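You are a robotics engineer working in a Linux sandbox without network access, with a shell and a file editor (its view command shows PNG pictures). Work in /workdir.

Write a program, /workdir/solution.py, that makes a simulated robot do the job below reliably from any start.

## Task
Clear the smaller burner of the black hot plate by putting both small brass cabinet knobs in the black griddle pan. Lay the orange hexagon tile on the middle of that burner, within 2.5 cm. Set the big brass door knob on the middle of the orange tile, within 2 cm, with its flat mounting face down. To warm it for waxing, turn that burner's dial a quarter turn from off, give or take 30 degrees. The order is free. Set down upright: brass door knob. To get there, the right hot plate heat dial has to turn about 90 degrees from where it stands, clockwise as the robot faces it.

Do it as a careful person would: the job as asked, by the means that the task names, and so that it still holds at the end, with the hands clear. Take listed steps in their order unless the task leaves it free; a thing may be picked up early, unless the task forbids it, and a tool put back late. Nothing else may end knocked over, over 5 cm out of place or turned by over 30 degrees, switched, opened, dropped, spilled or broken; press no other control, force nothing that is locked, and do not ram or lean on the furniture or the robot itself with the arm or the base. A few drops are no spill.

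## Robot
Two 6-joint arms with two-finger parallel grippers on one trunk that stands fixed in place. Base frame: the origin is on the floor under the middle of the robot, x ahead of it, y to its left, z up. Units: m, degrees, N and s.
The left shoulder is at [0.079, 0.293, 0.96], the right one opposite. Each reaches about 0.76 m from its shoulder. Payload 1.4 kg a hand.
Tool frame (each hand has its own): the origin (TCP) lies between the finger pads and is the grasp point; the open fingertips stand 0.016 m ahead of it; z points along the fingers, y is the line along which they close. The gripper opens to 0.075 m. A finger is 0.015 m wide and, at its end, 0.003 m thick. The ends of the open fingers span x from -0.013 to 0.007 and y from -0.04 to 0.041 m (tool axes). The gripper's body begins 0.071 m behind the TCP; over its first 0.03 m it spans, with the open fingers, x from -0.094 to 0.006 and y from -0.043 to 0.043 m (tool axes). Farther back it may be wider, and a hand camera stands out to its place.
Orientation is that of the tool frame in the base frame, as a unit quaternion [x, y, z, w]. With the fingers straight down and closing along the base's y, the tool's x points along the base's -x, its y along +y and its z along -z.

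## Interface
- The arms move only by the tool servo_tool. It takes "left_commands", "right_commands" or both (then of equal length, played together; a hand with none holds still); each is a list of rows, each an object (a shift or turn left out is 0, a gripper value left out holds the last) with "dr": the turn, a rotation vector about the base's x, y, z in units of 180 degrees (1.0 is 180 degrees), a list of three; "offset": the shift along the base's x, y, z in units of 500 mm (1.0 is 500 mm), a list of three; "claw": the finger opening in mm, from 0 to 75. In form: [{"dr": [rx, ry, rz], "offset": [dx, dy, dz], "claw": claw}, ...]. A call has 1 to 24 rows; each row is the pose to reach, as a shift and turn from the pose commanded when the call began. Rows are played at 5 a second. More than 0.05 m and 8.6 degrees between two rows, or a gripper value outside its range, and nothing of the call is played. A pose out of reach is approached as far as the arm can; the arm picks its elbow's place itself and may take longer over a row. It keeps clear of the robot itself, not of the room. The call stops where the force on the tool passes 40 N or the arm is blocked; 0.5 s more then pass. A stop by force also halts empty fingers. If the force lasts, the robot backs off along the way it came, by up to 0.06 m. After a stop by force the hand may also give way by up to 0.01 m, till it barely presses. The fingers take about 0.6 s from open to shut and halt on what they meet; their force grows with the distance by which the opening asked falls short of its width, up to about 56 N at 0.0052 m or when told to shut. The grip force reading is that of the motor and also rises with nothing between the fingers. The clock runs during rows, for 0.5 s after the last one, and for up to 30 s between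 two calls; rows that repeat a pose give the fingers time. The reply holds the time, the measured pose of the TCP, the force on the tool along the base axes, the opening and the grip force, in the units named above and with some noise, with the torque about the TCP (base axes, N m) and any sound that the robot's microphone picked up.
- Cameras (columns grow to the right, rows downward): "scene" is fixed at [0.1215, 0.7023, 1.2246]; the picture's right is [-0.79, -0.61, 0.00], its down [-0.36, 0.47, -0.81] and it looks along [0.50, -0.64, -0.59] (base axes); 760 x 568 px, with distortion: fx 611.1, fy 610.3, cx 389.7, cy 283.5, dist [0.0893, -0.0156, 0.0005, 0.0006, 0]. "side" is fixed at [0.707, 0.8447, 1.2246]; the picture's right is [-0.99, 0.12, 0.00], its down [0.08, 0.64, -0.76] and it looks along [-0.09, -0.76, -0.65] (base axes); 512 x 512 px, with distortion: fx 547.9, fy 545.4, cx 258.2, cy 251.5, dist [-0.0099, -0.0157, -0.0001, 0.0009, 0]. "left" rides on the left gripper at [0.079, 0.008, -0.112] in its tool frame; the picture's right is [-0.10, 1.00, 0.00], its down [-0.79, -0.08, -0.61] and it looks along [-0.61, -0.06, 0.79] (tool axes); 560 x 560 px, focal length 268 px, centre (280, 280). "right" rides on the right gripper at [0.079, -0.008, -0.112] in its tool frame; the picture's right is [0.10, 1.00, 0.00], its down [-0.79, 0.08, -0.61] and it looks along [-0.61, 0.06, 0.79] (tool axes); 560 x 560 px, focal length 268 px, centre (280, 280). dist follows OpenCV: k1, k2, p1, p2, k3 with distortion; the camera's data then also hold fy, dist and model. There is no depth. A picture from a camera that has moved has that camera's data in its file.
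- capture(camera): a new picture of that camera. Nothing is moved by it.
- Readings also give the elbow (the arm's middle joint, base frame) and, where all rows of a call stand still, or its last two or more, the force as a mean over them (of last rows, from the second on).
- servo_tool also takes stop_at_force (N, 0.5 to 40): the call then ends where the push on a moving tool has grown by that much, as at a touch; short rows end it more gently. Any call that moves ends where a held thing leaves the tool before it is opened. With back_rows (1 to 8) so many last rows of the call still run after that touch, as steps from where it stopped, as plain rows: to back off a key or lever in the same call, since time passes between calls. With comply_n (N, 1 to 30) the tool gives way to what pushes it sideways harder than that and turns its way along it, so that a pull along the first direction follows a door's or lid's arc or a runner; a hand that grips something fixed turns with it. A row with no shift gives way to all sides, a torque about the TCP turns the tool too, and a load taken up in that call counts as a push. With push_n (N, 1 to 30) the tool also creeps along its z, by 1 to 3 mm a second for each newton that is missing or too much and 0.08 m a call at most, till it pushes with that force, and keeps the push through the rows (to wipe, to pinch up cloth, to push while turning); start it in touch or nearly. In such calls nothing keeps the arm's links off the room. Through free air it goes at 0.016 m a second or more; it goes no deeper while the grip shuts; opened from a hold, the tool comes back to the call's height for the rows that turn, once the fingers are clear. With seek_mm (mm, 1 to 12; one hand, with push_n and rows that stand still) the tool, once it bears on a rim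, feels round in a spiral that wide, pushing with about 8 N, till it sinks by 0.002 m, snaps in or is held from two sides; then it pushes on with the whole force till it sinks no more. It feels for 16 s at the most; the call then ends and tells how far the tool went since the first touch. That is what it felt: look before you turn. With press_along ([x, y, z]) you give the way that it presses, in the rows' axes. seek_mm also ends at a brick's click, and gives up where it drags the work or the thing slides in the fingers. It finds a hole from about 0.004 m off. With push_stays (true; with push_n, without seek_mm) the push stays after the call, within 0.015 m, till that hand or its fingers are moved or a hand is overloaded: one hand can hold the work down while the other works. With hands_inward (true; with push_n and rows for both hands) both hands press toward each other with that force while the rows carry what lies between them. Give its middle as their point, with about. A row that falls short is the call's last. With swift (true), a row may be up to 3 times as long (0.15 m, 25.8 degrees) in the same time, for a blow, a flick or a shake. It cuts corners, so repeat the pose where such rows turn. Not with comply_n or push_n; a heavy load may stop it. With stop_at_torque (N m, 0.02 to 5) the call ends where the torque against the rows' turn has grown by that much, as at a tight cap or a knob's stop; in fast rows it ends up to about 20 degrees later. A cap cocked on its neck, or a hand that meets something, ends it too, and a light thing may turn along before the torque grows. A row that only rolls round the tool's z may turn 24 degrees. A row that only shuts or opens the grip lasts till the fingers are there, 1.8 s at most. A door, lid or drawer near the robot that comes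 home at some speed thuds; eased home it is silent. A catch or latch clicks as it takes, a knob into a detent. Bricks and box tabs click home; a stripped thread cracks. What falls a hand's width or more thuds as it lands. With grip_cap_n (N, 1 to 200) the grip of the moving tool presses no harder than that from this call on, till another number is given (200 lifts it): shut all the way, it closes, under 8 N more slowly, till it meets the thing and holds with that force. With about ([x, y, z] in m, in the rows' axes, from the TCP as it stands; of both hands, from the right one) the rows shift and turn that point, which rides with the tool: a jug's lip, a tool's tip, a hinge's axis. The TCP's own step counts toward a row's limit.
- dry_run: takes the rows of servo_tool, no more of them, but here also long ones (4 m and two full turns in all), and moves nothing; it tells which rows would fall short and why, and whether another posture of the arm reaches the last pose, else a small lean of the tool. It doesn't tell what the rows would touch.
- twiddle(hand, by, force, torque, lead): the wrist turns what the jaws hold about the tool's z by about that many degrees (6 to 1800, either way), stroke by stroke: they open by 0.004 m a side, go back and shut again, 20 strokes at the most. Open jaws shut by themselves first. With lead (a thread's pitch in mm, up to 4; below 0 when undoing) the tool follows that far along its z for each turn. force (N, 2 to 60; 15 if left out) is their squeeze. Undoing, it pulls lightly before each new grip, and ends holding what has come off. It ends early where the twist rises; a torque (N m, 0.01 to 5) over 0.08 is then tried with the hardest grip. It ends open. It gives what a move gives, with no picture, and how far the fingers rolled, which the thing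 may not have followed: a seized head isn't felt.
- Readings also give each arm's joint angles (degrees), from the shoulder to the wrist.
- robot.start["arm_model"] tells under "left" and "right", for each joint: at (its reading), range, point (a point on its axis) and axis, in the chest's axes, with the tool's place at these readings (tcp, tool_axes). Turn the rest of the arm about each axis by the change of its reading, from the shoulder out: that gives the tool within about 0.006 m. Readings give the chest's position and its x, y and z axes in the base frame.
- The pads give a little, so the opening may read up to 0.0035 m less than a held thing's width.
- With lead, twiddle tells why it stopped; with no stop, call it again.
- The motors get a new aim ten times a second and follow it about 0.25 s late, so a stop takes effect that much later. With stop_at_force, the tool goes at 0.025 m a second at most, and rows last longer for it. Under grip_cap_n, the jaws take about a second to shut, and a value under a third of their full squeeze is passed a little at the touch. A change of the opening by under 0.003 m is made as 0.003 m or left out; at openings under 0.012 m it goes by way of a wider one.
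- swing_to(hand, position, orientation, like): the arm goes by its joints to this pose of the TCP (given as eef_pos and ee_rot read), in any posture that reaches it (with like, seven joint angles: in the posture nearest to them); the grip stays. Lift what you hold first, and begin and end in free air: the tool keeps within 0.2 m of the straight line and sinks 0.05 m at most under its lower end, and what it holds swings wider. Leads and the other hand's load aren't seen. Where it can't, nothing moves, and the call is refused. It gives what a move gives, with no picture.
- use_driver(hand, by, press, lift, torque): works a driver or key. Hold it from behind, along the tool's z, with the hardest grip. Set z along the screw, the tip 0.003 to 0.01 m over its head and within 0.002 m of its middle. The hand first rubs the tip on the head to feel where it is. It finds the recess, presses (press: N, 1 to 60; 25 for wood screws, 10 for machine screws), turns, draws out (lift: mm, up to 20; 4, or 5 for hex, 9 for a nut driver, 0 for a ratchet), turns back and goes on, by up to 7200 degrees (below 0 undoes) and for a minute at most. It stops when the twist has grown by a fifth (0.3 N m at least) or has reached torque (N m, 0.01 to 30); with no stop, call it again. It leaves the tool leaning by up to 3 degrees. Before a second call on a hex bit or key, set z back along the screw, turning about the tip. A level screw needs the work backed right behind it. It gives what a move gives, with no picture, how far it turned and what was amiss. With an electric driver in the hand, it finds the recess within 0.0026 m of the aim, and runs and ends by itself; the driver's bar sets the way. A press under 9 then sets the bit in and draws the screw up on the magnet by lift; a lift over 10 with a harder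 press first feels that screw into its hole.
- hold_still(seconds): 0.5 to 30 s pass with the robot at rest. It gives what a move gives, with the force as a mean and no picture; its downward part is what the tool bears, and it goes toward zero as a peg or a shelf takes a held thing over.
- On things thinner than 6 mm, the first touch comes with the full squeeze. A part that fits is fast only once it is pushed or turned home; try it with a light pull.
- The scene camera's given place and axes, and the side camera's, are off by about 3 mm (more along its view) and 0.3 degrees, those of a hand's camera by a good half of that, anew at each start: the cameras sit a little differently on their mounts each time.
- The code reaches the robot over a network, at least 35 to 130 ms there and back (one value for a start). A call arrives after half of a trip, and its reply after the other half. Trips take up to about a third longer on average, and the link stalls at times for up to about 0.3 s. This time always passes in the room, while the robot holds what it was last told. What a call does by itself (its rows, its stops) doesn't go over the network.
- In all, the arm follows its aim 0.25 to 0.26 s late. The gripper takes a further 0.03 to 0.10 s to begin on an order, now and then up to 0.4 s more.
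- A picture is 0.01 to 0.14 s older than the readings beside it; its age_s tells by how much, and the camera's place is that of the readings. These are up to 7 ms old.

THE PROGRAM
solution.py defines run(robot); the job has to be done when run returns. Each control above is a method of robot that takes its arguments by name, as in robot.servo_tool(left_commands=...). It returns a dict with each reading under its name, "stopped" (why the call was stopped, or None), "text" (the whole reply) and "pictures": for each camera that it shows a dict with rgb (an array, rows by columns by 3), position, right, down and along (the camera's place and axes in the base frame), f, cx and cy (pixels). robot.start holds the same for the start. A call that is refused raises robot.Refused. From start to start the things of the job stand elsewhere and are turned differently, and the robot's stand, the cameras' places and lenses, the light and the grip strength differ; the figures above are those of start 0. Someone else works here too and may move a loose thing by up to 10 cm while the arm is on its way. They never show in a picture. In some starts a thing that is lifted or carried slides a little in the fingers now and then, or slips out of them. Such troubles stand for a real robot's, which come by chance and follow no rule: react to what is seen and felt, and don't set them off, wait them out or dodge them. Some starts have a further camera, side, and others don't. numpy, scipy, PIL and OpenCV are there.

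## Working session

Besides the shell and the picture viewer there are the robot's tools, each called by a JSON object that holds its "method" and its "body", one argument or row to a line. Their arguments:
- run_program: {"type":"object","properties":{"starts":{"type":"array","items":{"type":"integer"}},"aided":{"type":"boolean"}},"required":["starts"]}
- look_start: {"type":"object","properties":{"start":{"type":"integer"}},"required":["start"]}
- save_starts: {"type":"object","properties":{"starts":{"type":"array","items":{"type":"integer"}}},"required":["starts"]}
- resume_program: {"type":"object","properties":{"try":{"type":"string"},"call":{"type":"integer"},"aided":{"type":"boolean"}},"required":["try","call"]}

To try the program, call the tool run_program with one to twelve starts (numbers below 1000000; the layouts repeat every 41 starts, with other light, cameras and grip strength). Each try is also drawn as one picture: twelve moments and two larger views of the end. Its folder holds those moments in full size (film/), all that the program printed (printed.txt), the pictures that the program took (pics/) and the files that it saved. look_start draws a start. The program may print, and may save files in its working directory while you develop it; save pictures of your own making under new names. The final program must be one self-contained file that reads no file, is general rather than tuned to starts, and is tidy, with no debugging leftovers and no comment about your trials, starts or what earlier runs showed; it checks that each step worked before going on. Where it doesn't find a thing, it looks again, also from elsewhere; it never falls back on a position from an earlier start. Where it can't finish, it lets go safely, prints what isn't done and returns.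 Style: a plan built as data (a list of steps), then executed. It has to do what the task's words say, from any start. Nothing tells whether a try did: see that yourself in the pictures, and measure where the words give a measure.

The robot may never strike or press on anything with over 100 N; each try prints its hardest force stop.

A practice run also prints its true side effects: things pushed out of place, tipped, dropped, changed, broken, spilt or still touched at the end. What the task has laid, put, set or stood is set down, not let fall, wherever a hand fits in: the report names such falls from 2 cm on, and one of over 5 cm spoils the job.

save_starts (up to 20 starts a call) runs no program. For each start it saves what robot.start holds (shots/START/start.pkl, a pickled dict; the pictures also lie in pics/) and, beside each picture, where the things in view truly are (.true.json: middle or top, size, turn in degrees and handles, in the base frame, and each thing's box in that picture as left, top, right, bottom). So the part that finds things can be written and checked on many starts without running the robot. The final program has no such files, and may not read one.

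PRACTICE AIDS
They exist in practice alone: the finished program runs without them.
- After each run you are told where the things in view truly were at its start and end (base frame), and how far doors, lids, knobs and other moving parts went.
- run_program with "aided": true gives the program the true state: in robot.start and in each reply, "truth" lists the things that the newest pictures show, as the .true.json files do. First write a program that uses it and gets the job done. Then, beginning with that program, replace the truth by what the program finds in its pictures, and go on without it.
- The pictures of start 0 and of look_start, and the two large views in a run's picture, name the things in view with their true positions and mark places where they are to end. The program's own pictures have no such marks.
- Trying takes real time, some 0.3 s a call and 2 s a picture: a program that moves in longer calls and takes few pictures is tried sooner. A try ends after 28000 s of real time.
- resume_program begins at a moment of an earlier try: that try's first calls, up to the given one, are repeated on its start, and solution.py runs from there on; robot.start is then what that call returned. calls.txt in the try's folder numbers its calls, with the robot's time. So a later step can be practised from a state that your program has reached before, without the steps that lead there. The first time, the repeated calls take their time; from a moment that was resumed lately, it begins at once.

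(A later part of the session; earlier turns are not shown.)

```bash
cd /workdir/dev; cat p4.py p5.py
```

```text
# ---------------------------------------------------------------- driving an arm

FRICTION_LAG = np.array([0.2, 0.8, 0.35, 0.3, 0.22, 0.22])
STILL = np.array([0.3, 0.3, 0.3, 0.4, 0.4, 0.5])
SOFTNESS = np.array([0.8, 0.8, 0.6, 4.0, 4.0, 4.0])
MOST_SAG = np.array([0.4, 0.7, 1.0, 1.3, 0.6, 0.7])
POSTURE_LEEWAY = np.array([0.0, 1.5, 0.0, 0.0, 0.0, 0.0])


class Arm:
    """One arm. Its hand truly is where it would be with offsets on the read joint angles and a shifted base.

    The pictures reveal both. The arm is driven by these corrected angles; its links stand in the posture
    that takes the hand to the same pose from the unshifted base.
    """

    def __init__(self, robot, side):
        self.robot, self.side = robot, side
        self.reply = robot.start
        self.base = self.read_base = arm_base(side)
        self.offset = np.zeros(6)
        self.sag = np.zeros(6)
        self.sense = np.zeros(6)
        self.load = 0.0
        self.body_gap = 0.014
        self.aim = self.read_pose()
        self.target = self.read_joints()

    def reading(self, name):
        return self.reply[f"{self.side}_{name}"]

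    def read_pose(self):
        return np.array(self.reading("eef_pos")), Rotation.from_quat(self.reading("ee_rot")).as_matrix()

    def read_joints(self):
        angles, mirror = self.reading("joint angles"), -SIDES[self.side]
        return np.array([mirror * angles[0], angles[1], angles[3] - WRIST_KINK, angles[4],
                         mirror * (angles[5] - 90), mirror * angles[6]])

    def opening(self):
        return self.reading("gripper_width")

    def corrected(self, read):
        return shortened(self.base - self.read_base, read + self.offset)

    def as_read(self, joints):
        return lengthened(self.base - self.read_base, joints) - self.offset

    def joints(self):
        return self.corrected(self.read_joints())

    def sent(self):
        """The joint angles that the arm was last sent to."""
        return self.corrected(self.target)

    def pose(self):
        """Where the TCP and the tool's axes truly are."""
        tcp, axes = self.read_pose()
        read_tcp, read_axes = forward(self.read_base, self.read_joints())
        true_tcp, true_axes = forward(self.base, self.joints())
        return tcp + true_tcp - read_tcp, true_axes @ read_axes.T @ axes

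    def goal(self):
        return forward(self.base, self.sent())

    def reach(self, tcp, axes):
        return inverse(self.base, tcp, axes, self.offset, self.base - self.read_base)

    def solve(self, tcp, axes):
        return self.reach(tcp, axes)[0]

    def posture(self, tcp, axes):
        """The angles at which the joints truly stand for poses, and how much farther the links could reach."""
        return inverse(self.read_base, tcp, axes, POSTURE_LEEWAY)

    def within_reach(self, joints):
        """The same joint angles, drawn in where the links could not follow."""
        return self.solve(*forward(self.read_base, self.posture(*forward(self.base, joints))[0]))

    def room(self, joints, balls, solids):
        """The room that is left at these joint angles. The robot guards its own body by the read ones."""
        return np.minimum(clearance(self.read_base, self.posture(*forward(self.base, joints))[0], balls, solids),
                          body_clearance(self.read_base, self.as_read(joints), balls) - self.body_gap)

    def halted(self, why):
        """Take up the thread where the arm has got to, and give up the move."""
        self.target, self.sense = self.read_joints(), np.zeros(6)
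        self.aim = self.read_pose() if self.reply["stopped"] else forward(self.read_base, self.target + self.sag)
        raise (Slip if "left the tool" in why else Trouble)(f"the {self.side} arm {why}")

    def short_rows(self, path):
        """The same path, with further rows where a step would be too long."""
        path = np.r_[[self.target], path]
        tcp, axes = forward(self.read_base, path)
        lengths = np.maximum(np.linalg.norm(np.diff(tcp, axis=0), axis=1) / 0.036,
                             np.linalg.norm(spin_between(axes[:-1], axes[1:]), axis=1) / 7)
        return np.concatenate([np.linspace(start, end, int(length) + 2)[1:] for start, end, length in zip(path, path[1:], lengths)])

    def follow(self, path, claw=None, load=None, learn=True, **options):
        """Play joint angles as rows, leading each joint by its friction, its sag and the load (N) taken on."""
        path, poses = self.short_rows(self.as_read(self.within_reach(np.array(path)))), []
        loads = np.linspace(self.load, self.load if load is None else load, len(path) + 1)[1:]
        for target, self.load in zip(path, loads):
            self.sense = np.clip(self.sense + (target - self.target) / STILL, -1, 1)
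            self.target = target
            levers = (forward(self.base, target + np.degrees(0.001) * np.eye(6))[0] - forward(self.base, target)[0])[:, 2] / 0.001
            droop = self.sag + self.load * levers * SOFTNESS
            command = target + droop + FRICTION_LAG * self.sense
            command[2] = max(command[2], JOINT_LOW[2] - 1)
            command = np.clip(command, JOINT_LOW - 1.4, JOINT_HIGH + 1.4)
            poses.append(forward(self.read_base, command))
        for first in range(0, len(poses), 24):
            rows = [{"offset": ((tcp - self.aim[0]) / 0.5).tolist(), "dr": (spin_between(self.aim[1], axes) / 180).tolist()}
                    for tcp, axes in poses[first:first + 24]]
            if claw is not None:
                rows[0]["claw"] = float(claw) * 1000
            try:
                self.reply = self.robot.servo_tool(**{f"{self.side}_commands": rows}, **options)
            except self.robot.Refused as refusal:
                self.halted(f"may not move so: {refusal}")
            self.aim = poses[first + len(rows) - 1]
            if self.reply["stopped"]:
                self.halted(f"was stopped: {self.reply['stopped']}")
            if "would meet" in self.reply["text"]:
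                self.body_gap += 0.008
                self.halted("came too near the robot itself")
            if np.linalg.norm(self.read_pose()[0] - self.aim[0]) > 0.05:
                self.halted("fell short")
        if learn:
            if np.linalg.norm(self.pose()[0] - self.goal()[0]) > 0.02:
                self.halted("is not where it was sent")
            lag = command - self.read_joints() - droop
            slack = FRICTION_LAG * (1 - np.abs(self.sense))
            surplus = lag - FRICTION_LAG * self.sense
            self.sag = np.clip(self.sag + 0.5 * (surplus - np.clip(surplus, -slack, slack)), -MOST_SAG, MOST_SAG)

    def swing(self, *route, **options):
        """Go through these joint angles, all joints in step."""
        path = []
        for start, end in zip([self.sent(), *route], route):
            tcp, axes = forward(self.base, np.linspace(start, end, 21))
            rows = 20 * max(np.linalg.norm(np.diff(tcp, axis=0), axis=1).max() / 0.03,
                            np.linalg.norm(spin_between(axes[:-1], axes[1:]), axis=1).max() / 6.5)
            path.extend(start + eased(rows)[:, None] * (end - start))
        self.follow(path, **options)

    def straight(self, tcp, axes=None, step=0.008):
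        """Joint angles along a straight line to a pose."""
        start, start_axes = self.goal()
        twist = np.zeros(3) if axes is None else spin_between(start_axes, axes)
        parts = eased(max(np.linalg.norm(tcp - start) / step, np.linalg.norm(twist) / 4))[:, None]
        return self.solve(start + parts * (tcp - start), spin(parts * twist) @ start_axes)

    def glide(self, tcp, axes=None, step=0.008, **options):
        self.follow(self.straight(tcp, axes, step), **options)

    def settle(self, tcp, axes, tolerance=0.0015, limit=0.03, tries=4):
        """Take out what is left of the error, mostly with the light joints. Returns the last error."""
        for _ in range(tries):
            now, now_axes = self.pose()
            if np.linalg.norm(tcp - now) < tolerance:
                break
            if np.linalg.norm(tcp - now) > limit:
                raise Trouble(f"the {self.side} hand did not get to its place")
            joints = self.joints()
            still, still_axes = forward(self.base, joints)
            moved, moved_axes = forward(self.base, joints + 0.1 * np.eye(6))
            effect = np.c_[(moved - still) * 1000, spin_between(still_axes, moved_axes) * 0.6].T * 10
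            error = np.r_[(tcp - now) * 1000, spin_between(now_axes, axes) * 0.6]
            effort = np.diag([0.6, 2.0, 0.6, 0.3, 0.3, 0.2])
            change = np.linalg.lstsq(np.r_[effect, effort], np.r_[error, np.zeros(6)], rcond=None)[0]
            change = np.clip(change, -2.5, 2.5)
            self.target = self.read_joints()
            self.follow(joints + [[0.5], [1.0]] * change)
        return tcp - self.pose()[0]

    def grip(self, opening, force=200):
        """Move the fingers alone; their opening tells what they hold. The joints lose their lead, or they would creep on."""
        self.sense = np.zeros(6)
        with suppress(Slip):
            self.follow([self.sent()] * 4, claw=opening, learn=False, grip_cap_n=force)


def eased(rows):
    """Parts of a move, from just above 0 to 1, that slow down toward the end; none is longer than 1 / rows."""
    count = int(rows * 1.2) + 2
    speed = np.minimum(np.arange(count, 0, -1) / 3, 1) * np.minimum(np.arange(1, count + 1) / 2, 1)
    return np.cumsum(speed) / speed.sum()


# ---------------------------------------------------------------- the work place

# Heights are above the counter. The hot plate's own frame starts under the middle of its smaller burner,
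# with x away from the dials and y toward the bigger burner.
COUNTER_HEIGHT = 0.44
PLATE_TOP, RING_TOP, BURNER_TOP, PAN_FLOOR, PAN_TOP = 0.0616, 0.0655, 0.075, 0.0795, 0.091
BURNER_RADIUS, RING_RADIUS, PAN_RADIUS, PAN_FLOOR_RADIUS = 0.0725, 0.0805, 0.125, 0.103
BIG_BURNER = np.array([0.0, 0.25, 0.0])
PLATE_LID = rectangle(-0.1248, 0.1238, -0.124, 0.374, PLATE_TOP)
PLATE_FOOT = rectangle(-0.1348, 0.1217, -0.1226, 0.373, 0.0097)
DIAL_FOOT, DIAL_AXIS, DIAL_WIDTH = np.array([-0.138, 0.0, 0.0375]), np.array([0.977, 0.0, -0.21]), 0.034
DIAL_RIM = DIAL_FOOT + circle(0.016, count=24) @ turn(1, -78).T
LANDMARKS = {
    "plate": np.r_[outline(PLATE_LID, FAR, DARK), outline(PLATE_FOOT, NEAR, DARK, closed=False),
                   outline(PLATE_FOOT[[3, 0]], NEAR, BRIGHT, closed=False),
                   outline(circle(RING_RADIUS, RING_TOP, 72), NEAR, BRIGHT)],
    "dials": np.r_[outline(DIAL_RIM, inside=BRIGHT), outline(DIAL_RIM + BIG_BURNER, inside=BRIGHT)],
    "pan": np.r_[outline(circle(PAN_RADIUS, PAN_TOP, 72), FAR), outline(circle(PAN_RADIUS, PAN_TOP, 36), NEAR, BRIGHT, 1)],
    "counter": outline([0.9 * Y, 0 * Y], inside=BRIGHT, closed=False),
    "counter's end": outline([0 * X, 0.45 * X], inside=BRIGHT, closed=False),
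}
# Where the poses of the landmarks and the errors of the cameras and joints stand among the fitted values.
SLOTS = {"plate": [0, 1, 2, 3], "dials": [0, 1, 2, 3], "pan": [4, 5, 2, 3], "counter": [6, 7, 2, 8], "counter's end": [6, 7, 2, 8],
         "scene": np.arange(9, 15), "side": np.arange(15, 21), "left": np.arange(21, 27), "right": np.arange(27, 33),
         "left play": np.arange(33, 39), "right play": np.arange(39, 45),
         "left base": np.arange(45, 48), "right base": np.arange(48, 51)}
POSE_DOUBT = [0.015, 0.015, 0.003, 3.0, 0.01, 0.01, 0.01, 0.01, 1.0]
CAMERA_DOUBT = [0.004] * 3 + [0.3] * 3
JOINT_DOUBT = [0.4, 0.3, 0.3, 2.8, 1.8, 2.8]
JOINT_PLAY = [0.2, 0.2, 0.25, 0.35, 0.3, 0.3]
BASE_DOUBT = [0.003] * 3
FIRST_SPREAD = np.diag(np.r_[POSE_DOUBT, 2 * CAMERA_DOUBT, 2 * JOINT_DOUBT, 2 * JOINT_PLAY, 2 * BASE_DOUBT] ** 2)
HOME, HOME_ERROR = np.array([0.0, 33.0, 80.0, 53.0, 0.0, 0.0]), np.array([0.005, 0.002, 0.002])
FLEX = np.array([0.0, 0.0, 0.5, 0.8, 0.0, 0.0])
# How a hand's camera may sit off its given place (along its own axes), and the edges of a finger that tell (tool axes).
MOUNT_SHIFTS, MOUNT_DOUBT = grid(*[np.linspace(-0.0048, 0.0048, 25)] * 2, np.linspace(-0.009, 0.009, 31)), [0.0015, 0.0015, 0.003]
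FINGER_EDGES = (np.array([(-0.0439, 0.0014, -0.029), (-0.0058, -0.0004, 0.0132)]),
                np.array([(0.0061, 0.0027, 0.0122), (0.006, 0.0073, -0.0127), (0.006, 0.0181, -0.0384)]))


def arm_errors(side, values, joints):
    """The shifted base of an arm, and the offsets on these read joint angles, that give its hand's true pose.

    Each joint has a lasting offset, some play, and flexes under the weight of the next link.
    The base is shifted so that the lasting offsets leave the TCP nearly in its place in the home posture.
    """
    lasting, play, shift = (values[..., SLOTS[side + part]] for part in ("", " play", " base"))
    base = arm_base(side) + HOME_ERROR * [1, SIDES[side], 1] + shift + forward(0, HOME)[0] - forward(0, HOME + lasting)[0]
    slopes = np.cumsum(joints) - joints[0] + WRIST_KINK * (np.arange(6) > 2)
    return base, lasting + play + FLEX * np.sin(np.radians(slopes))


def hand_hulls(opening):
    """Convex sets of points (tool axes) round the fingers and the gripper's body."""
    finger = np.array([[0.008, -0.001, 0.018], [-0.014, -0.001, 0.018], [0.008, 0.005, 0.018], [0.008, -0.001, -0.066],
                       [0.008, 0.03, -0.066], [0.008, 0.03, -0.05], [-0.085, -0.001, -0.055], [-0.085, 0.02, -0.055]])
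    finger += opening / 2 * Y
    return [finger, finger * [1, -1, 1], grid([0.008, -0.09], [-0.058, 0.058], [-0.057, -0.085]),
            grid([0.0, -0.088], [-0.044, 0.044], [-0.08, -0.17])]


class Site:
    """The hot plate, the pan and the counter, fitted together with the errors of the cameras and the joints."""

    def __init__(self, robot, arms):
        self.robot, self.arms = robot, arms
        self.values = np.zeros(len(FIRST_SPREAD))
        self.spread = FIRST_SPREAD.copy()
        self.last_looked = {side: arm.read_joints() for side, arm in arms.items()}
        self.mount_scores = dict.fromkeys(arms, -0.05 * np.square(MOUNT_SHIFTS / MOUNT_DOUBT).sum(1))
        self.fixed = [name for name in robot.start["pictures"] if name not in arms]

    def pose(self, landmark):
        return self.values[SLOTS[landmark]]

    def point(self, local, landmark="plate"):
        return placed(np.atleast_2d(local), self.pose(landmark)).reshape(np.shape(local))

    def local(self, points):
        """Points in the hot plate's own frame."""
        pose = self.pose("plate")
        return (points - pose[:3]) @ turn(2, pose[3])

    def solids(self):
        """What stands in the arms' way, by name. An oven with things on it adjoins the counter's right end."""
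        _, _, floor, heading = self.pose("plate")
        along, pan = self.pose("counter")[3], self.pose("pan")[:3]
        return {
            "counter": Solid(self.point([0.26, 0.7, 0], "counter"), (0.26, 0.7), floor, along),
            "oven": Solid(self.point([0.26, -0.3, 0], "counter"), (0.26, 0.3), floor + 0.3, along),
            "things on the oven": Solid(self.point([0.29, -0.3, 0], "counter"), (0.23, 0.295), floor + 0.47, along),
            "plate": Solid(self.point(PLATE_LID.mean(0)), tuple(np.ptp(PLATE_LID, axis=0)[:2] / 2), floor + PLATE_TOP, heading),
            "ring": Solid(self.point(0 * Z), (RING_RADIUS,), floor + RING_TOP),
            "burner": Solid(self.point(0 * Z), (BURNER_RADIUS,), floor + BURNER_TOP),
            "pan": Solid(pan, (PAN_FLOOR_RADIUS,), floor + PAN_FLOOR),
            "pan rim": Solid(pan, (PAN_RADIUS,), floor + PAN_TOP, hollow=PAN_FLOOR_RADIUS),
        }

    def view(self, camera):
        """A new picture, placed as well as is known, with the arms masked out."""
        view = View(self.robot.capture(camera=camera)["pictures"][camera])
        view.camera, view.mount = camera, (view.eye, view.axes)
        if camera in self.arms:
            view.joints = self.arms[camera].read_joints()
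            tcp, axes = forward(arm_base(camera), view.joints)
            view.mount = (view.eye - tcp) @ axes, axes.T @ view.axes
            self.check_mount(view, self.arms[camera])
        view.eye, view.axes = self.camera_pose(view, self.values)
        for side, arm in self.arms.items():
            tcp, axes = arm.pose()
            for hull in hand_hulls(arm.opening()):
                view.cover(tcp + hull @ axes.T)
            if side != camera:
                bones = skeleton(arm.read_base, arm.posture(tcp, axes)[0])[:4]
                for ends in zip(bones, bones[1:]):
                    view.cover((np.array(ends)[:, None] + 0.06 * np.r_[np.eye(3), -np.eye(3)]).reshape(-1, 3))
        view.plain *= view.free
        return view

    def check_mount(self, view, arm):
        """Gather evidence of where a hand's camera sits, from where the open fingers show in its picture."""
        if arm.opening() < 0.04:
            return
        tcp, tool = arm.read_pose()
        eye, axes = (view.eye - tcp) @ tool, tool.T @ view.axes
        marks = np.concatenate([outline((edge + arm.opening() / 2 * Y) * [1, side, 1], spacing=0.004, closed=False)
                                for edge in FINGER_EDGES for side in (1, -1)])
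        poses = -MOUNT_SHIFTS @ axes.T @ np.eye(3, 4)
        scores = edge_scores([view], lambda view, trials: trace(marks, trials, view, eye, axes), poses, 1.0)
        self.mount_scores[arm.side] = self.mount_scores[arm.side] + scores

    def camera_pose(self, view, values):
        eye, axes = view.mount
        if view.camera not in self.arms:
            errors = values[..., SLOTS[view.camera]]
            return eye + errors[..., :3], spin(errors[..., 3:]) @ axes
        base, offset = arm_errors(view.camera, values, view.joints)
        tcp, tool = forward(base, shortened(base - arm_base(view.camera), view.joints + offset))
        return tcp + tool @ (eye + axes @ MOUNT_SHIFTS[self.mount_scores[view.camera].argmax()]), tool @ axes

    def tracer(self, views, landmarks=LANDMARKS, thin=1):
        """A function that traces the landmarks in one of these views for trials of all the values."""
        screens = [self.solids()[name] for name in ("plate", "pan", "pan rim")]
        marks = {(view, name): LANDMARKS[name][in_sight(self.point(LANDMARKS[name][:, :3], name), view.eye, screens)][::thin]
                 for view in views for name in landmarks}

        def draw(view, trials):
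            eye, axes = self.camera_pose(view, trials)
            return np.concatenate([trace(marks[view, name], trials[:, SLOTS[name]], view, eye[:, None], axes)
                                   for name in landmarks], axis=1)
        return draw

    def adopt(self, values, spread, views):
        self.values, self.spread = values, spread
        for side, arm in self.arms.items():
            arm.base, arm.offset = arm_errors(side, values, arm.read_joints())
        for view in views:
            view.eye, view.axes = self.camera_pose(view, values)

    def align(self, view, landmarks, trials=5000):
        """Search as widely as the doubt goes for the values that explain a picture, then fit them.

        Returns the share of the marks in sight that found their edge.
        """
        views = [view]
        draw, sketch = self.tracer(views, landmarks), self.tracer(views, landmarks, thin=3)
        random, root = np.random.default_rng(0), np.linalg.cholesky(self.spread)
        steps = np.zeros((1, len(self.values)))
        for blur, width, kept in ((8, 1.2, 400), (4, 0.35, 150), (2.5, 0.18, 60), (1.5, 0.1, 30)):
            steps = steps[random.integers(len(steps), size=trials)] + width * random.normal(size=(trials, len(self.values)))
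            steps = steps[np.argsort(-edge_scores(views, sketch, self.values + steps @ root.T, blur))[:kept * trials // 5000]]
        fits = [fit_edges(views, draw, self.values, self.spread, self.values + root @ step) for step in (0 * steps[0], *steps[::3])]
        values, spread, found, sought = max(fits, key=lambda fit: fit[2] - np.square(np.linalg.solve(root, fit[0] - self.values)).sum() / 2)
        self.adopt(values, spread, views)
        return found / (sought + 10)

    def refit(self, views, landmarks):
        """Fit all values afresh to these views."""
        prior = np.where(np.arange(len(self.values)) < len(POSE_DOUBT), self.values, 0)
        prior[SLOTS["plate"][2]] = COUNTER_HEIGHT
        self.adopt(*fit_edges(views, self.tracer(views, landmarks), prior, FIRST_SPREAD, self.values, (4, 3, 2))[:2], views)

    def search(self, views, landmark, places):
        """Put a landmark at that one of these places in the hot plate's frame where its outline shows best."""
        poses = np.c_[self.point(places), np.full(len(places), self.pose("plate")[3])]
        scores = edge_scores(views, lambda view, trials: trace(LANDMARKS[landmark], trials, view), poses, 1.5)
        self.values[SLOTS[landmark]] = poses[scores.argmax()]

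    def find_plate(self, views):
        body = np.r_[outline(PLATE_LID, FAR, DARK, 0.04), outline(PLATE_FOOT, NEAR, DARK, 0.04)]
        rings = np.r_[outline(circle(BURNER_RADIUS, BURNER_TOP, 12), spacing=1),
                      outline(circle(PAN_RADIUS, PAN_TOP) + BIG_BURNER, spacing=1)]
        poses = grid(np.arange(0.3, 0.85, 0.015), np.arange(-0.65, 0.5, 0.015), [COUNTER_HEIGHT], np.arange(-60, 61, 4))
        scores = edge_scores(views, lambda view, trials: trace(body, trials, view), poses, 5)
        best = np.argsort(-scores)[:3000]
        scores = scores[best] + edge_scores(views, lambda view, trials: trace(rings, trials, view), poses[best], 4)
        self.values[SLOTS["plate"]] = poses[best[scores.argmax()]]
        self.values[SLOTS["pan"][:2]] = self.point(BIG_BURNER)[:2]

    def survey(self, fixed, hands):
        """Find the landmarks and the arms' errors from scratch. Returns whether all pictures bear them out.

        In the end each picture is matched anew to what the others show, in case it had locked on to wrong edges.
        """
        self.adopt(np.zeros(len(FIRST_SPREAD)), FIRST_SPREAD.copy(), fixed + hands)
        self.find_plate(fixed)
        for view in fixed:
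            self.align(view, ["plate"])
        self.search(fixed, "pan", BIG_BURNER + grid(*[np.arange(-0.06, 0.061, 0.003)] * 2, [0]))
        self.search(fixed, "counter", grid(np.arange(-0.45, -0.14, 0.002), [-0.3], [0]))
        self.refit(fixed, ["plate", "pan", "counter"])
        for view in hands:
            self.align(view, ["plate", "pan", "counter"])
        views, shares = fixed + hands, []
        self.search(views, "counter's end", grid([self.local(self.pose("counter")[:3])[0]], np.arange(-0.8, -0.2, 0.002), [0]))
        for view in views:
            self.refit([other for other in views if other is not view], LANDMARKS)
            shares.append(self.align(view, LANDMARKS))
        self.refit(views, LANDMARKS); self.shares = shares
        return min(shares) > 0.38

    def update(self, view, afresh=False):
        """Let a new picture of a hand's camera correct that arm's joint offsets; afresh, little is taken as known."""
        lasting, play = SLOTS[view.camera], SLOTS[f"{view.camera} play"]
        kept = np.ones(len(self.values))
        kept[play] = 0.8 * np.exp(-np.abs(view.joints - self.last_looked[view.camera]).max() / 30)
        self.values = kept * self.values
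        self.spread = self.spread * np.outer(kept, kept) + FIRST_SPREAD * (1 - kept ** 2)
        self.spread[lasting, lasting] += afresh * np.square(JOINT_DOUBT) / 2
        self.last_looked[view.camera] = view.joints
        return self.align(view, LANDMARKS, 5000 if afresh else 2000)
```

```bash
cd /workdir/dev; cat p6.py p7.py
```

```text
# ---------------------------------------------------------------- the loose things

BOX_HALF, BOX_HEIGHT, BOX_BAND = (0.045, 0.03), 0.05, 0.28
TILE_CORNER, TILE_FLAT, TILE_THICKNESS = 0.045, 0.039, 0.007


def lathe(*profile):
    """Convex pieces of a round thing, from (radius, height) pairs."""
    return np.array([np.r_[circle(*low), circle(*high)] for low, high in zip(profile, profile[1:])])


@dataclass(eq=False)
class Thing:
    """A loose thing: how it looks, and its middle and axes as last seen."""
    name: str
    colour: str
    pieces: np.ndarray
    middle: np.ndarray = None
    axes: np.ndarray = None

    def __post_init__(self):
        self.radius, self.height = self.pieces[..., 0].max(), np.ptp(self.pieces[..., 2])
        self.pieces = self.pieces - (self.pieces[..., 2].max() - self.height / 2) * Z

    def seen(self):
        return self.middle is not None

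    def rise(self, axes):
        """How high the middle is above what the thing rests on."""
        return self.height / 2 if abs(axes[2, 2]) > 0.7 else self.radius

    def base(self):
        return self.middle - self.rise(self.axes) * Z

    def solid(self):
        radius = self.radius if abs(self.axes[2, 2]) > 0.7 else np.hypot(self.radius, self.height / 2)
        return Solid(self.middle, (radius,), self.middle[2] + self.rise(self.axes))

    def area(self, view, middle):
        """Roughly how many pixels it fills where nothing hides it."""
        return 1.2 * self.radius * self.height * (view.focal[0] / np.linalg.norm(middle - view.eye)) ** 2

    def overlap(self, view, middle, axes):
        """Of the pixels that it would fill in that pose: the evidence for it, those of its colour, those in sight."""
        pixels = view.pixels(middle + self.pieces @ axes.T)
        low = np.maximum(pixels.min((0, 1)) - 2, 0).astype(int)
        high = np.minimum(pixels.max((0, 1)) + 3, view.size).astype(int)
        if pixels.min() < -9e3 or np.any(high <= low):
            return np.zeros(3)
        mask = np.zeros((high - low)[::-1], np.uint8)
        for piece in (pixels - low) * 16:
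            cv2.fillConvexPoly(mask, cv2.convexHull(piece.astype(np.int32)), 255, cv2.LINE_AA, 4)
        window = np.s_[low[1]:high[1], low[0]:high[0]]
        colour, plain = view.colours[self.colour][window] * mask / 255, view.plain[window] * (mask / 255)
        return np.array([colour.sum() - 0.4 * plain.sum(), colour.sum(), colour.sum() + plain.sum()])

    def fit(self, views, pose_of, units):
        """The pose pose_of(values), for values near 0, in which it shows best, and the evidence for that pose."""
        def evidence(values):
            return sum(self.overlap(view, *pose_of(values))[0] / area for view, area in zip(views, areas))

        values = np.zeros(len(units))
        areas = [self.area(view, pose_of(values)[0]) for view in views]
        best = evidence(values)
        for size in (8, 4, 2, 1, 0.5):
            for _ in range(4):
                trials = values + size * np.r_[np.diag(units), -np.diag(units)]
                scores = [evidence(trial) for trial in trials]
                if max(scores) <= best:
                    break
                values, best = trials[np.argmax(scores)], max(scores)
        return pose_of(values), best

    def fit_resting(self, views, middle, axes):
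        """The same for a thing that may only have slid and turned on its support."""
        units = [0.001, 0.001] if self.colour == "brass" and abs(axes[2, 2]) > 0.7 else [0.001, 0.001, 2.0]
        return self.fit(views, lambda values: (middle + [*values[:2], 0], turn(2, sum(values[2:])) @ axes), units)

    def share(self, views, middle, axes):
        """Which share of it shows its colour, as far as it is in sight, in the picture that shows it best."""
        return max(coloured / (seen + 25) for _, coloured, seen in (self.overlap(view, middle, axes) for view in views))

    def screen(self, view, solids):
        """Leave those pixels out of a picture in which one of the solids stands before the thing."""
        size = np.hypot(self.radius, self.height / 2) + 0.01
        points = self.middle + grid(*[np.linspace(-size, size, 41)] * 2) @ square_to(self.middle - view.eye)
        hidden = ~in_sight(points, view.eye, [solid for solid in solids if solid.top > self.base()[2] + 0.004])
        reach = 1 + 0.08 * size * view.focal[0] / np.linalg.norm(self.middle - view.eye)
        for pixel in view.pixels(points[hidden]):
            cv2.circle(view.plain, np.int32(pixel), int(reach), 0, -1)

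    def erase(self, views):
        """Take the thing out of the pictures' colour maps, so that it is not found twice."""
        for view in views:
            mask = np.zeros_like(view.free)
            for piece in view.pixels(self.middle + self.pieces @ self.axes.T):
                if piece.min() > -9e3:
                    cv2.fillConvexPoly(mask, cv2.convexHull(piece.astype(np.int32)), 1)
            kept = 1 - cv2.dilate(mask, np.ones((7, 7), np.uint8))
            view.colours[self.colour] *= kept
            view.plain *= kept


def make_things():
    knob = lathe((0.0125, 0), (0.015, 0.0045), (0.006, 0.0125), (0.005, 0.021), (0.009, 0.025))
    return [Thing("tile", "orange", np.r_[circle(TILE_CORNER, 0, 6), circle(TILE_CORNER, TILE_THICKNESS, 6)][None]),
            Thing("door knob", "brass", lathe((0.031, 0), (0.031, 0.005), (0.012, 0.012), (0.011, 0.03), (0.024, 0.041),
                                              (0.027, 0.05), (0.016, 0.064))),
            Thing("first cabinet knob", "brass", knob), Thing("second cabinet knob", "brass", knob)]


def find(thing, views, solids, heights=()):
    """Search pictures for a thing that rests on one of the solids or at one of the heights. Returns its pose."""
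    places = []
    for view in views:
        count, _, stats, centres = cv2.connectedComponentsWithStats(np.uint8(view.colours[thing.colour] > 0.5))
        for centre in centres[1:][stats[1:, cv2.CC_STAT_AREA] > 12]:
            for top in {solid.top for solid in solids} | set(heights):
                place = view.at_height(centre, top + thing.height / 2)
                under = support(solids, place)
                if under == top or top in heights and 0 < under < top:
                    places.append(place)
    places.sort(key=lambda place: -sum(thing.overlap(view, place, np.eye(3))[0] / thing.area(view, place) for view in views))
    distinct = [place for index, place in enumerate(places)
                if all(np.linalg.norm(place - other) > 0.008 for other in places[:index])]
    fits = [thing.fit_resting(views, place, np.eye(3)) for place in distinct[:4]]
    if fits:
        pose, _ = max(fits, key=lambda fit: fit[1])
        return pose, thing.share(views, *pose)
    return None, 0


def find_box(tile, views, box):
    """The box under the tile, by the blue bands along the foot of its long sides and along one edge of its top.

    As far as the pictures don't say otherwise, it is where it was last seen, or else under the tile's middle.
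    """
    along, across = grid(np.linspace(-0.95, 0.95, 16) * BOX_HALF[0], np.linspace(0.15, 0.85, 3)).T
    bands = [(np.outer(along, X) + side * BOX_HALF[1] * Y + np.outer(across, BOX_BAND * BOX_HEIGHT * Z), side * Y) for side in (1, -1)]
    bands.append((np.outer(along, X) + np.outer(1 - 2 * BOX_BAND * across, BOX_HALF[1] * Y) + BOX_HEIGHT * Z, Z))
    foot = tile.base() - BOX_HEIGHT * Z
    last = box if box and box.rim_distance(tile.middle) < 0 else None

    def scores(poses):
        total = -4 * flat_distance(poses, (last.centre if last else foot) @ np.eye(3, 4))
        if last:
            total -= 0.1 * np.abs(np.sin(np.radians(poses[:, 3] - last.heading)))
        for view in views:
            evidence = cv2.GaussianBlur((1.4 * view.blue - 0.4 * view.plain) * view.free, (0, 0), 0.7)
            sight = (view.eye - foot) / np.linalg.norm(view.eye - foot)
            for points, normal in bands:
                facing = np.maximum(turn(2, poses[:, 3]) @ normal @ sight, 0)
                total += facing * view.sample(evidence, view.pixels(placed(points, poses))).mean(1)
        return total

    poses = np.r_[foot, 0] + grid(*[np.linspace(-0.042, 0.042, 15)] * 2, [0], np.arange(0, 360, 8))
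    poses = poses[np.argsort(-scores(poses))[:6], None] + grid(*[np.linspace(-0.004, 0.004, 9)] * 2, [0], np.linspace(-6, 6, 9))
    best = max(zip(scores(poses.reshape(-1, 4)), poses.reshape(-1, 4)), key=lambda pair: pair[0])[1]
    return Solid(best[:3], BOX_HALF, tile.base()[2], best[3])


def read_dial(view, foot, heading):
    """How far the dial's fin is turned clockwise from upright (-45 to 135), and how clearly it shows (0 to 1)."""
    axis, right = turn(2, heading) @ DIAL_AXIS, level(heading - 90)
    across, up = np.meshgrid(*[np.linspace(-0.012, 0.012, 49)] * 2)
    pixels = view.pixels(foot - 0.012 * axis + across[..., None] * right + up[..., None] * np.cross(right, axis))
    face = cv2.remap(view.tone, pixels.astype(np.float32), None, cv2.INTER_LINEAR)
    upward, rightward = np.gradient(cv2.GaussianBlur(face, (0, 0), 1.5))
    slope = (rightward + 1j * upward) * (np.hypot(across, up) < 0.011) * view.sample(view.free, pixels)
    ways = slope ** 2 / (np.abs(slope) + 0.02)
    return (45 - np.degrees(np.angle(ways.sum())) / 2) % 180 - 45, np.abs(ways.sum()) / (np.abs(ways).sum() + 1)


# ---------------------------------------------------------------- choosing poses

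BLOCKED = 25.0
FINGERTIP = 0.016
PUSH_DEPTH = 0.0055
PARKED = np.array([0.0, -8.0, 108.0, 66.0, 0.0, 0.0])
ROOM = 0.02


@dataclass
class Move:
    """Tool poses that one arm is to pass in their order, and how hard that is for it."""
    arm: Arm
    tcps: np.ndarray
    axes: np.ndarray
    opening: float
    cost: float = 0.0
    index: int = 0
    shift: np.ndarray = 0.0
    slide: np.ndarray = 0.0

    def pose(self, index):
        return self.tcps[index] + self.shift, self.axes[index]


@dataclass
class Grasp:
    """How a thing is taken: the opening, the widths that mean a hold, its weight and the squeeze (N).

    Each hold of a round thing: a point of the tool (x, z), its height over the thing's middle, a cost.
    """
    opening: float
    width: tuple
    weight: float
    squeeze: float
    holds: tuple = ()


TILE_GRASP = Grasp(0.06, (0.0035, 0.01), 0.8, 200)
KNOB_GRASP = Grasp(0.05, (0.018, 0.04), 0.4, 18, (
    (-0.003, 0.006, 0.0045, 0), (-0.005, 0.011, 0.0065, 1.5), (-0.003, 0.014, 0.0095, 8), (-0.004, 0.017, 0.01, 12),
    (-0.005, 0.02, 0.01, 18), (-0.006, 0.023, 0.01, 24), (-0.007, 0.026, 0.01, 30)))
DOOR_KNOB_GRASP = Grasp(0.075, (0.052, 0.068), 2.4, 200, (
    (-0.005, 0.003, 0.014, 0), (-0.005, 0.009, 0.018, 1.5), (-0.005, 0.012, 0.024, 8), (-0.004, 0.016, 0.028, 12),
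    (-0.005, 0.02, 0.029, 18), (-0.007, 0.025, 0.029, 24), (-0.009, 0.03, 0.029, 30)))


def tightness(room):
    """A cost that sets in where the room (1 is ample) gets short, and rises steeply where there is none."""
    return np.maximum(1 - room, 0) ** 2 + 50 * np.maximum(-room, 0)


def strain(arm, tcps, axes, opening, solids):
    """How hard each row of poses is for an arm: little reach to spare, joints near their ends, little clearance."""
    axes = np.broadcast_to(axes, tcps.shape + (3,))
    (joints, spare), (posture, true_spare) = arm.reach(tcps, axes), arm.posture(tcps, axes)
    low, high = np.minimum(joints - arm.offset, posture) - JOINT_LOW, JOINT_HIGH - np.maximum(joints - arm.offset, posture)
    low[..., 2] = high[..., 1] = np.inf
    cost = tightness(np.minimum(spare, true_spare).min(-1) / 0.008) + tightness(np.minimum(low, high).min((-1, -2)) / 5)
    near = np.argwhere(cost < BLOCKED)
    for batch in np.array_split(near, len(near) // 200 + 1):
        rows = tuple(batch.T)
        cost[rows] += tightness(arm.room(joints[rows], hand_balls(opening), solids).min(-1) / 0.003)
    return cost


def easiest(arms, tcps, axes, opening, solids, costs, what):
    """The easiest among rows of poses, for any of the arms."""
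    moves = []
    for arm in arms:
        totals = costs + strain(arm, tcps, axes, opening, solids)
        best = totals.argmin()
        moves.append(Move(arm, tcps[best], np.broadcast_to(axes[best], tcps[best].shape + (3,)), opening, totals[best], best))
    return cheapest([move for move in moves if move.cost < BLOCKED], what)


def cheapest(moves, what):
    if not moves:
        raise Trouble(f"no arm can {what}")
    return min(moves, key=lambda move: move.cost)


def possible(plan, cases):
    """The moves for those of the cases that can be planned."""
    moves = []
    for case in cases:
        with suppress(Trouble):
            moves.append(plan(*case))
    return moves


def bearing(arm, points):
    return heading_of(points - arm.base)


def grown(solids, wider, higher):
    return [Solid(solid.centre, np.add(solid.half, wider), solid.top + higher, solid.heading) for solid in solids]


def plan_route(arm, goal, balls, solids):
    """Joint angles to pass on the way to a goal: none if the way is clear, else raised, drawn-in or stretched ones."""
    ends = np.array([arm.sent(), goal])
    tcps, axes = forward(arm.base, ends)
    room_at_ends = arm.room(ends, balls, solids)
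    routes = [ends]
    for back, rise in sorted(grid([-0.1, -0.05, 0, 0.06, 0.12, 0.2], np.arange(0, 0.42, 0.02)), key=lambda way: abs(way) @ [2, 1])[1:]:
        vias = tcps - back * level(bearing(arm, tcps))
        vias[:, 2] = np.maximum(vias[:, 2], vias[:, 2].min() + rise)
        vias = np.clip(arm.solve(vias, axes), JOINT_LOW + arm.offset, JOINT_HIGH + arm.offset)
        routes.append(np.array([ends[0], *(via for via, end in zip(vias, ends) if np.abs(via - end).max() > 0.1), goal]))
    lacks = []
    for route in routes:
        joints = np.concatenate([np.linspace(start, end, 25) for start, end in zip(route, route[1:])])
        gone = np.linalg.norm(forward(arm.base, joints)[0][:, None] - tcps, axis=-1)
        needed = np.minimum((room_at_ends + 0.2 * gone).min(-1), ROOM)
        lacks.append((needed - arm.room(joints, balls, solids)).max())
        if lacks[-1] < 0.003:
            break
    if min(lacks) > ROOM:
        raise Trouble(f"there is no clear way for the {arm.side} arm")
    return routes[np.argmin(lacks)][1:]


def plan_lookout(arm, point, solids, aside=0.0):
    """A pose from which the hand's camera looks down on a point, well clear of the fingers."""
    turned, pitch, distance = grid(np.arange(-60, 61, 15), np.arange(40, 101, 10), np.arange(0.24, 0.61, 0.04)).T
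    axes = attitude(bearing(arm, point) + turned, pitch)
    tcps = point - np.einsum("nij,nj->ni", axes, [0.079, 0, -0.112] + distance[:, None] * [-0.35, 0, 0.94])
    costs = ((turned - aside) / 30) ** 2 + ((pitch - 75) / 25) ** 2 + ((distance - 0.32) / 0.1) ** 2
    return easiest([arm], tcps[:, None], axes[:, None], 0.075, grown(solids, 0.04, 0.06), costs, "look there")


def plan_park(arm, points, eyes, solids):
    """A drawn-in pose that hides these points as little as can be from the eyes of the fixed cameras."""
    outward, raised = grid(np.arange(-30, 41, 10), [0, 10, 20]).T
    joints = PARKED + np.outer(SIDES[arm.side] * outward, np.eye(6)[0]) + np.outer(raised, [0, -1, 0, 1, 0, 0])
    _, elbow, wrist, knuckle, axes = skeleton(arm.base, joints)
    tcps = knuckle + axes @ WRIST_TO_TCP
    parts = np.stack([elbow, (elbow + wrist) / 2, wrist, knuckle, tcps - 0.09 * axes[..., 2], tcps], 1)
    sights = np.concatenate([np.linspace(eye, points, 40) for eye in eyes], axis=1)
    gaps = np.linalg.norm(parts[:, :, None, None] - sights, axis=-1).min((1, 2))
    costs = 10 * np.clip((0.11 - gaps) / 0.05, 0, 1).mean(1) + (np.abs(outward - 15) + raised) / 50
    return easiest([arm], tcps[:, None], axes[:, None], 0.075, grown(solids, 0.02, 0.02), costs, "get out of the way")


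def plan_carry(arms, grasp, start, goals, stops, solids):
    """Moves to take a round thing whose middle is at start and to put it at one of the goals.

    Where no arm reaches both, it goes to one of the stops from which an arm can take it on.
    Each move's poses: where the hand looks, where it lines up, where it holds the thing.
    """
    places = np.r_[[start], goals, stops]
    pitch, hold = grid(np.arange(24, 77, 4), range(len(grasp.holds))).T
    holds = np.array(grasp.holds)[hold.astype(int)]
    turned = np.arange(-60, 61, 15)
    options = []
    for arm in arms:
        axes = attitude(bearing(arm, places)[:, None, None] + turned, pitch[:, None])
        grip = places[:, None, None] + holds[:, None, 2:3] * Z - holds[:, None, :1] * axes[..., 0] - holds[:, None, 1:2] * axes[..., 2]
        lined_up = grip - 0.035 * axes[..., 2] + 0.005 * Z
        tcps = np.stack([lined_up + 0.06 * Z, lined_up, grip], -2)
        costs = strain(arm, tcps, axes[..., None, :, :], grasp.opening, solids) + (turned / 70) ** 2
        costs += (holds[:, 3] + ((pitch - 55) / 22) ** 2)[:, None] / 2
        options.append((tcps, axes, costs))
    ease = np.array([costs.min(-1) for *_, costs in options])
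    ease[ease > BLOCKED] = np.inf
    hops = (ease[:, :, None] + ease[:, None]).min((0, 3))
    onward = hops[1:, 1:1 + len(goals)].min(1) + 6
    onward[:len(goals)] = np.arange(len(goals)) * 0.02
    end = 1 + np.argmin(hops[0, 1:] + onward)
    if np.isinf(hops[0, end] + onward[end - 1]):
        raise Trouble("no arm can carry it there")
    side, style = np.unravel_index((ease[:, 0] + ease[:, end]).argmin(), ease[:, 0].shape)
    tcps, axes, costs = options[side]
    moves = []
    for place in (0, end):
        best = place, style, costs[place, style].argmin()
        moves.append(Move(arms[side], tcps[best], np.array([axes[best]] * 3), grasp.opening, costs[best]))
    return *moves, places[end]


def plan_drag(arm, thing, opening, solids):
    """A move that draws a pinched thing a little nearer. Its poses: drawn and eased up, down again, backed off, lifted."""
    turned, distance = grid(np.arange(-45, 46, 15), [0.01, 0.016, 0.022]).T
    slides = -distance[:, None] * level(bearing(arm, thing.middle) + turned)
    spots, (tcp, axes) = thing.middle + slides, arm.pose()
    costs = (turned / 45) ** 2 + (distance.max() - distance) / 0.004 + 10 * ~even(solids, spots, thing.radius + 0.002)
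    costs += BLOCKED * (support(solids, spots) != support(solids, thing.middle))
    tcps = tcp + slides[:, None] + np.outer([0.004, 0, 0.005, 0.06], Z) - np.outer([0, 0, 0.035, 0.035], axes[:, 2])
    move = easiest([arm], tcps, np.broadcast_to(axes, (len(tcps), 1, 3, 3)), opening, solids, costs, f"draw the {thing.name} nearer")
    return replace(move, slide=slides[move.index])


def tile_sides(axes):
    """The outward normals of the tile's sides as fingers meet them: they point where its corners show."""
    return circle(1, count=6) @ axes.T


def tile_corners(axes):
    return circle(TILE_CORNER, count=6) @ (axes @ turn(2, 30)).T


def tile_entry(tile, points, way):
    """How far points have to go along a level way till they meet the tile's outline (infinite if they miss it)."""
    sides = tile_sides(tile.axes)
    gaps, closing = (points - tile.middle) @ sides.T - TILE_FLAT, -(way @ sides.T)
    closing = np.where(np.abs(closing) < 1e-6, 1e-6, closing)
    entry = np.where(closing > 0, gaps / closing, -np.inf).max(-1)
    return np.where(entry < np.where(closing < 0, gaps / closing, np.inf).min(-1), entry, np.inf)


def plan_push(arms, tile, way, distance, headings, rolls, opening, depths, solids):
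    """A move that slides the tile along a way by a distance, with the fingertips at one of the depths under its top.

    The fingers should meet the tile with a steep edge, as they would ride up on a sloping one.
    Its poses: where the hand looks, just above the start, the start, the end, backed off, lifted.
    """
    heading, pitch, roll, depth, gap = grid(headings, np.arange(25, 91, 5), rolls, depths, [0.009, 0.003]).T
    axes = attitude(heading, pitch, roll)
    edge = [(x, FINGERTIP) for x in np.linspace(-0.013, 0.007, 8)] + [(0.007, z) for z in np.linspace(-0.008, 0.014, 12)]
    tips = np.array([(x, side * (opening / 2 + y), z) for x, z in edge for y in (0, 0.003) for side in (1, -1)])
    tips = tips @ np.swapaxes(axes, 1, 2)
    top = tile.middle[2] + TILE_THICKNESS / 2
    rise = tips[..., 2] - tips[..., 2].min(1, keepdims=True)
    low = rise < depth[:, None]
    tcps = tile.middle - 0.1 * way - (tips * low[..., None]).sum(1) / low.sum(1)[:, None]
    tcps[:, 2] = top - depth - tips[..., 2].min(1)
    entries = np.minimum(tile_entry(tile, tcps[:, None] + tips, way), 0.2)
    travel, lowest_travel = (np.where(band, entries, 0.2).min(1) for band in (low, rise < 0.0015))
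    costs = 3 * ((lowest_travel - travel) / depth) ** 2 + (max(depths) - depth + 0.009 - gap) / 0.002 + BLOCKED * (travel == 0.2)
    costs += ((pitch - 70 + 0.4 * np.abs(roll)) / 25) ** 2
    ahead = np.where([1, 1, 1, 0, 0, 0], -gap[:, None], distance + np.array([0, 0, 0, 0.003, -0.016, -0.016]))
    above = np.array([0.075, 0.022, 0, 0, 0, 0.04])
    tcps = (tcps + travel[:, None] * way)[:, None] + ahead[..., None] * way + above[:, None] * Z
    return replace(easiest(arms, tcps, axes[:, None], opening, solids, costs, "push the tile"), slide=distance * way)


def plan_nudge(arms, tile, way, distance, solids):
    """A push with the shut fingers, from any side."""
    return plan_push(arms, tile, way, distance, np.arange(-90, 91, 10), [-90, 0, 90], 0, [PUSH_DEPTH], solids)


def plan_draw(arms, tile, inward, distance, overhang, goal, solids):
    """A push toward an overhang at which the tile can be taken, best with two fingers astride what it lies on."""
    drawn = replace(tile, middle=tile.middle - distance * inward)
    scoop = cheapest(possible(plan_scoop, [(arm, drawn, inward, overhang, goal, solids) for arm in arms]), "get under the tile")
    stroke = arms, tile, -inward, min(distance, 0.06)
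    moves = possible(plan_push, [(*stroke, [heading_of(inward)], [0], opening, depths, solids)
                                 for opening, depths in ((0.07, [0.014, 0.01, 0.007]), (0.045, [PUSH_DEPTH]))])
    moves += possible(plan_nudge, [(*stroke, solids)])
    move = cheapest([replace(move, cost=move.cost + (0.07 - move.opening) / 0.012) for move in moves], "push the tile")
    return replace(move, cost=move.cost + scoop.cost + distance / 0.03)


def upper_side(axes):
    """The way from the lower finger to the upper one, for a hand that is rolled on its side."""
    return axes[..., 1] * np.sign(axes[..., 2:, 1])


def plan_scoop(arm, tile, inward, overhang, goal, solids):
    """A move that slips one finger under the overhanging tile and tilts it up on its far edge, ready to be pinched.

    Its poses: where the hand looks, before the tile, under it, at the pinch. Its cost includes laying it at the goal.
    """
    turned, pitch, roll = grid(np.arange(-45, 46, 7.5), np.arange(18, 60, 3), [-90, 90]).T
    heading, slope = heading_of(inward) + turned, np.tan(np.radians(pitch))
    axes, way = attitude(heading, pitch, roll), level(heading)
    corners = tile_corners(tile.axes)
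    beyond = np.maximum(-corners @ inward - (-corners @ inward).max() + 0.008, 0)
    aim = tile.middle + beyond @ corners / beyond.sum() + 0.012 * inward - TILE_THICKNESS / 2 * Z
    near = aim + tile_entry(tile, aim, way)[:, None] * way
    edge = (tile.middle + corners) @ inward
    room = (edge.min() + overhang - near @ inward - 0.009 * np.abs(np.sin(np.radians(turned)))) / (way @ inward)
    reach = (room - 0.003 - 0.002 * slope) / (1 + 0.7 * slope ** 2)
    length = ((tile.middle + corners - near[:, None]) * way[:, None]).sum(-1).max(1)
    along, up, opening = axes[..., 2], upper_side(axes), TILE_GRASP.opening
    middle_line = 0.003 * axes[..., 0] - FINGERTIP * along
    under = near + reach[:, None] * way - (reach * slope + 0.004)[:, None] * Z + middle_line + opening / 2 * up
    depth = reach * np.hypot(1, slope)
    pinched = near + length[:, None] * way + (depth + 0.003 - length)[:, None] * along + middle_line + TILE_THICKNESS / 2 * up
    before = under - (reach + 0.012)[:, None] * way
    costs = ((pitch - 18) / 14) ** 2 + (np.maximum(0.022 - depth, 0) / 0.005) ** 2 + (turned / 50) ** 2
    tcps = np.stack([before + 0.06 * Z, before, under, pinched], 1)
    move = easiest([arm], tcps, axes[:, None], opening, solids, costs, "get under the tile")
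    return replace(move, cost=move.cost + plan_lay(arm, move.axes[-1], 0.04 * Z, turn(0, 90), goal, solids).cost)


def tilted(tile, tool):
    """The tile's pose once it is tilted up on its far edge to lie between fingers that point that way."""
    way = level(heading_of(tool[:, 2]))
    pivot = tile.base() + (tile_corners(tile.axes) @ way).max() * way
    tilt = spin(np.cross(Z, way) * np.degrees(np.arcsin(-tool[2, 2])))
    return pivot + tilt @ (tile.middle - pivot), tilt @ tile.axes


def plan_lay(arm, tool, middle, axes_in_hand, goal, solids):
    """A move that lays the pinched tile (its pose in tool axes) with its lower face's middle at the goal, or near it.

    Its poses: above the place, with the far edge down, with the lower finger down, drawn out, lifted.
    """
    roll = 90 * np.sign(tool[2, 1])
    short, turned, pitch = grid(np.arange(0, 0.061, 0.005), np.arange(-45, 46, 7.5), np.arange(22, 52, 3)).T
    heading = bearing(arm, goal) + turned
    axes, way = attitude(heading, pitch, roll), level(heading)
    along, up, opening = axes[..., 2], upper_side(axes), 0.036
    far = tile_corners(axes_in_hand)[:, 2].max()
    pivot = goal - short[:, None] * level(bearing(arm, goal)) + far * way
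    touching = pivot - far * along + TILE_THICKNESS / 2 * up - axes @ middle
    lever = far + middle[2] - FINGERTIP
    lowered = touching + lever * (along - way) + (opening - TILE_THICKNESS) / 2 * up
    lowered[:, 2] += 0.002 + 0.003 * up[:, 2]
    out = lowered - (2 * far - lever + 0.01) * way
    costs = ((pitch - 32) / 10) ** 2 + (turned / 60) ** 2 + short / 0.006
    tcps = np.stack([touching + 0.025 * Z, touching, lowered, out, out + 0.06 * Z], 1)
    return easiest([arm], tcps, axes[:, None], opening, solids, costs, "lay the tile on the burner")


def plan_turn(arms, foot, heading, angle, solids):
    """A move that turns the dial clockwise by the angle or a part of it, with the fingers slanted to its axis.

    Its poses: where the hand looks, lined up, twelve along the stroke, drawn back. Also returns the stroke.
    """
    first, slant, part = grid(np.arange(-100, 41, 10), np.arange(0, 43, 7), [1, 0.5]).T
    axis = turn(2, heading) @ DIAL_AXIS
    rolls = first[:, None] + part[:, None] * angle * np.r_[0, 0, np.linspace(0, 1, 12), 1]
    facing = attitude(heading, -np.degrees(np.arcsin(axis[2])))
    axes = facing @ turn(2, rolls) @ turn(1, slant)[:, None]
    hold = np.array([-0.004, 0, 0.011])
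    depth = (FINGERTIP - hold[2]) * np.cos(np.radians(slant)) + (0.013 + hold[0]) * np.sin(np.radians(slant))
    back = depth[:, None] + np.r_[0.045, 0.03, np.full(12, -0.003), 0.035]
    tcps = foot - back[..., None] * axis - axes @ hold + np.r_[0.06, np.zeros(14)][:, None] * Z
    move = easiest(arms, tcps, axes, 0.05, solids, (slant / 25) ** 2 + 8 * (1 - part), "turn the dial")
    return move, angle * part[move.index]
```

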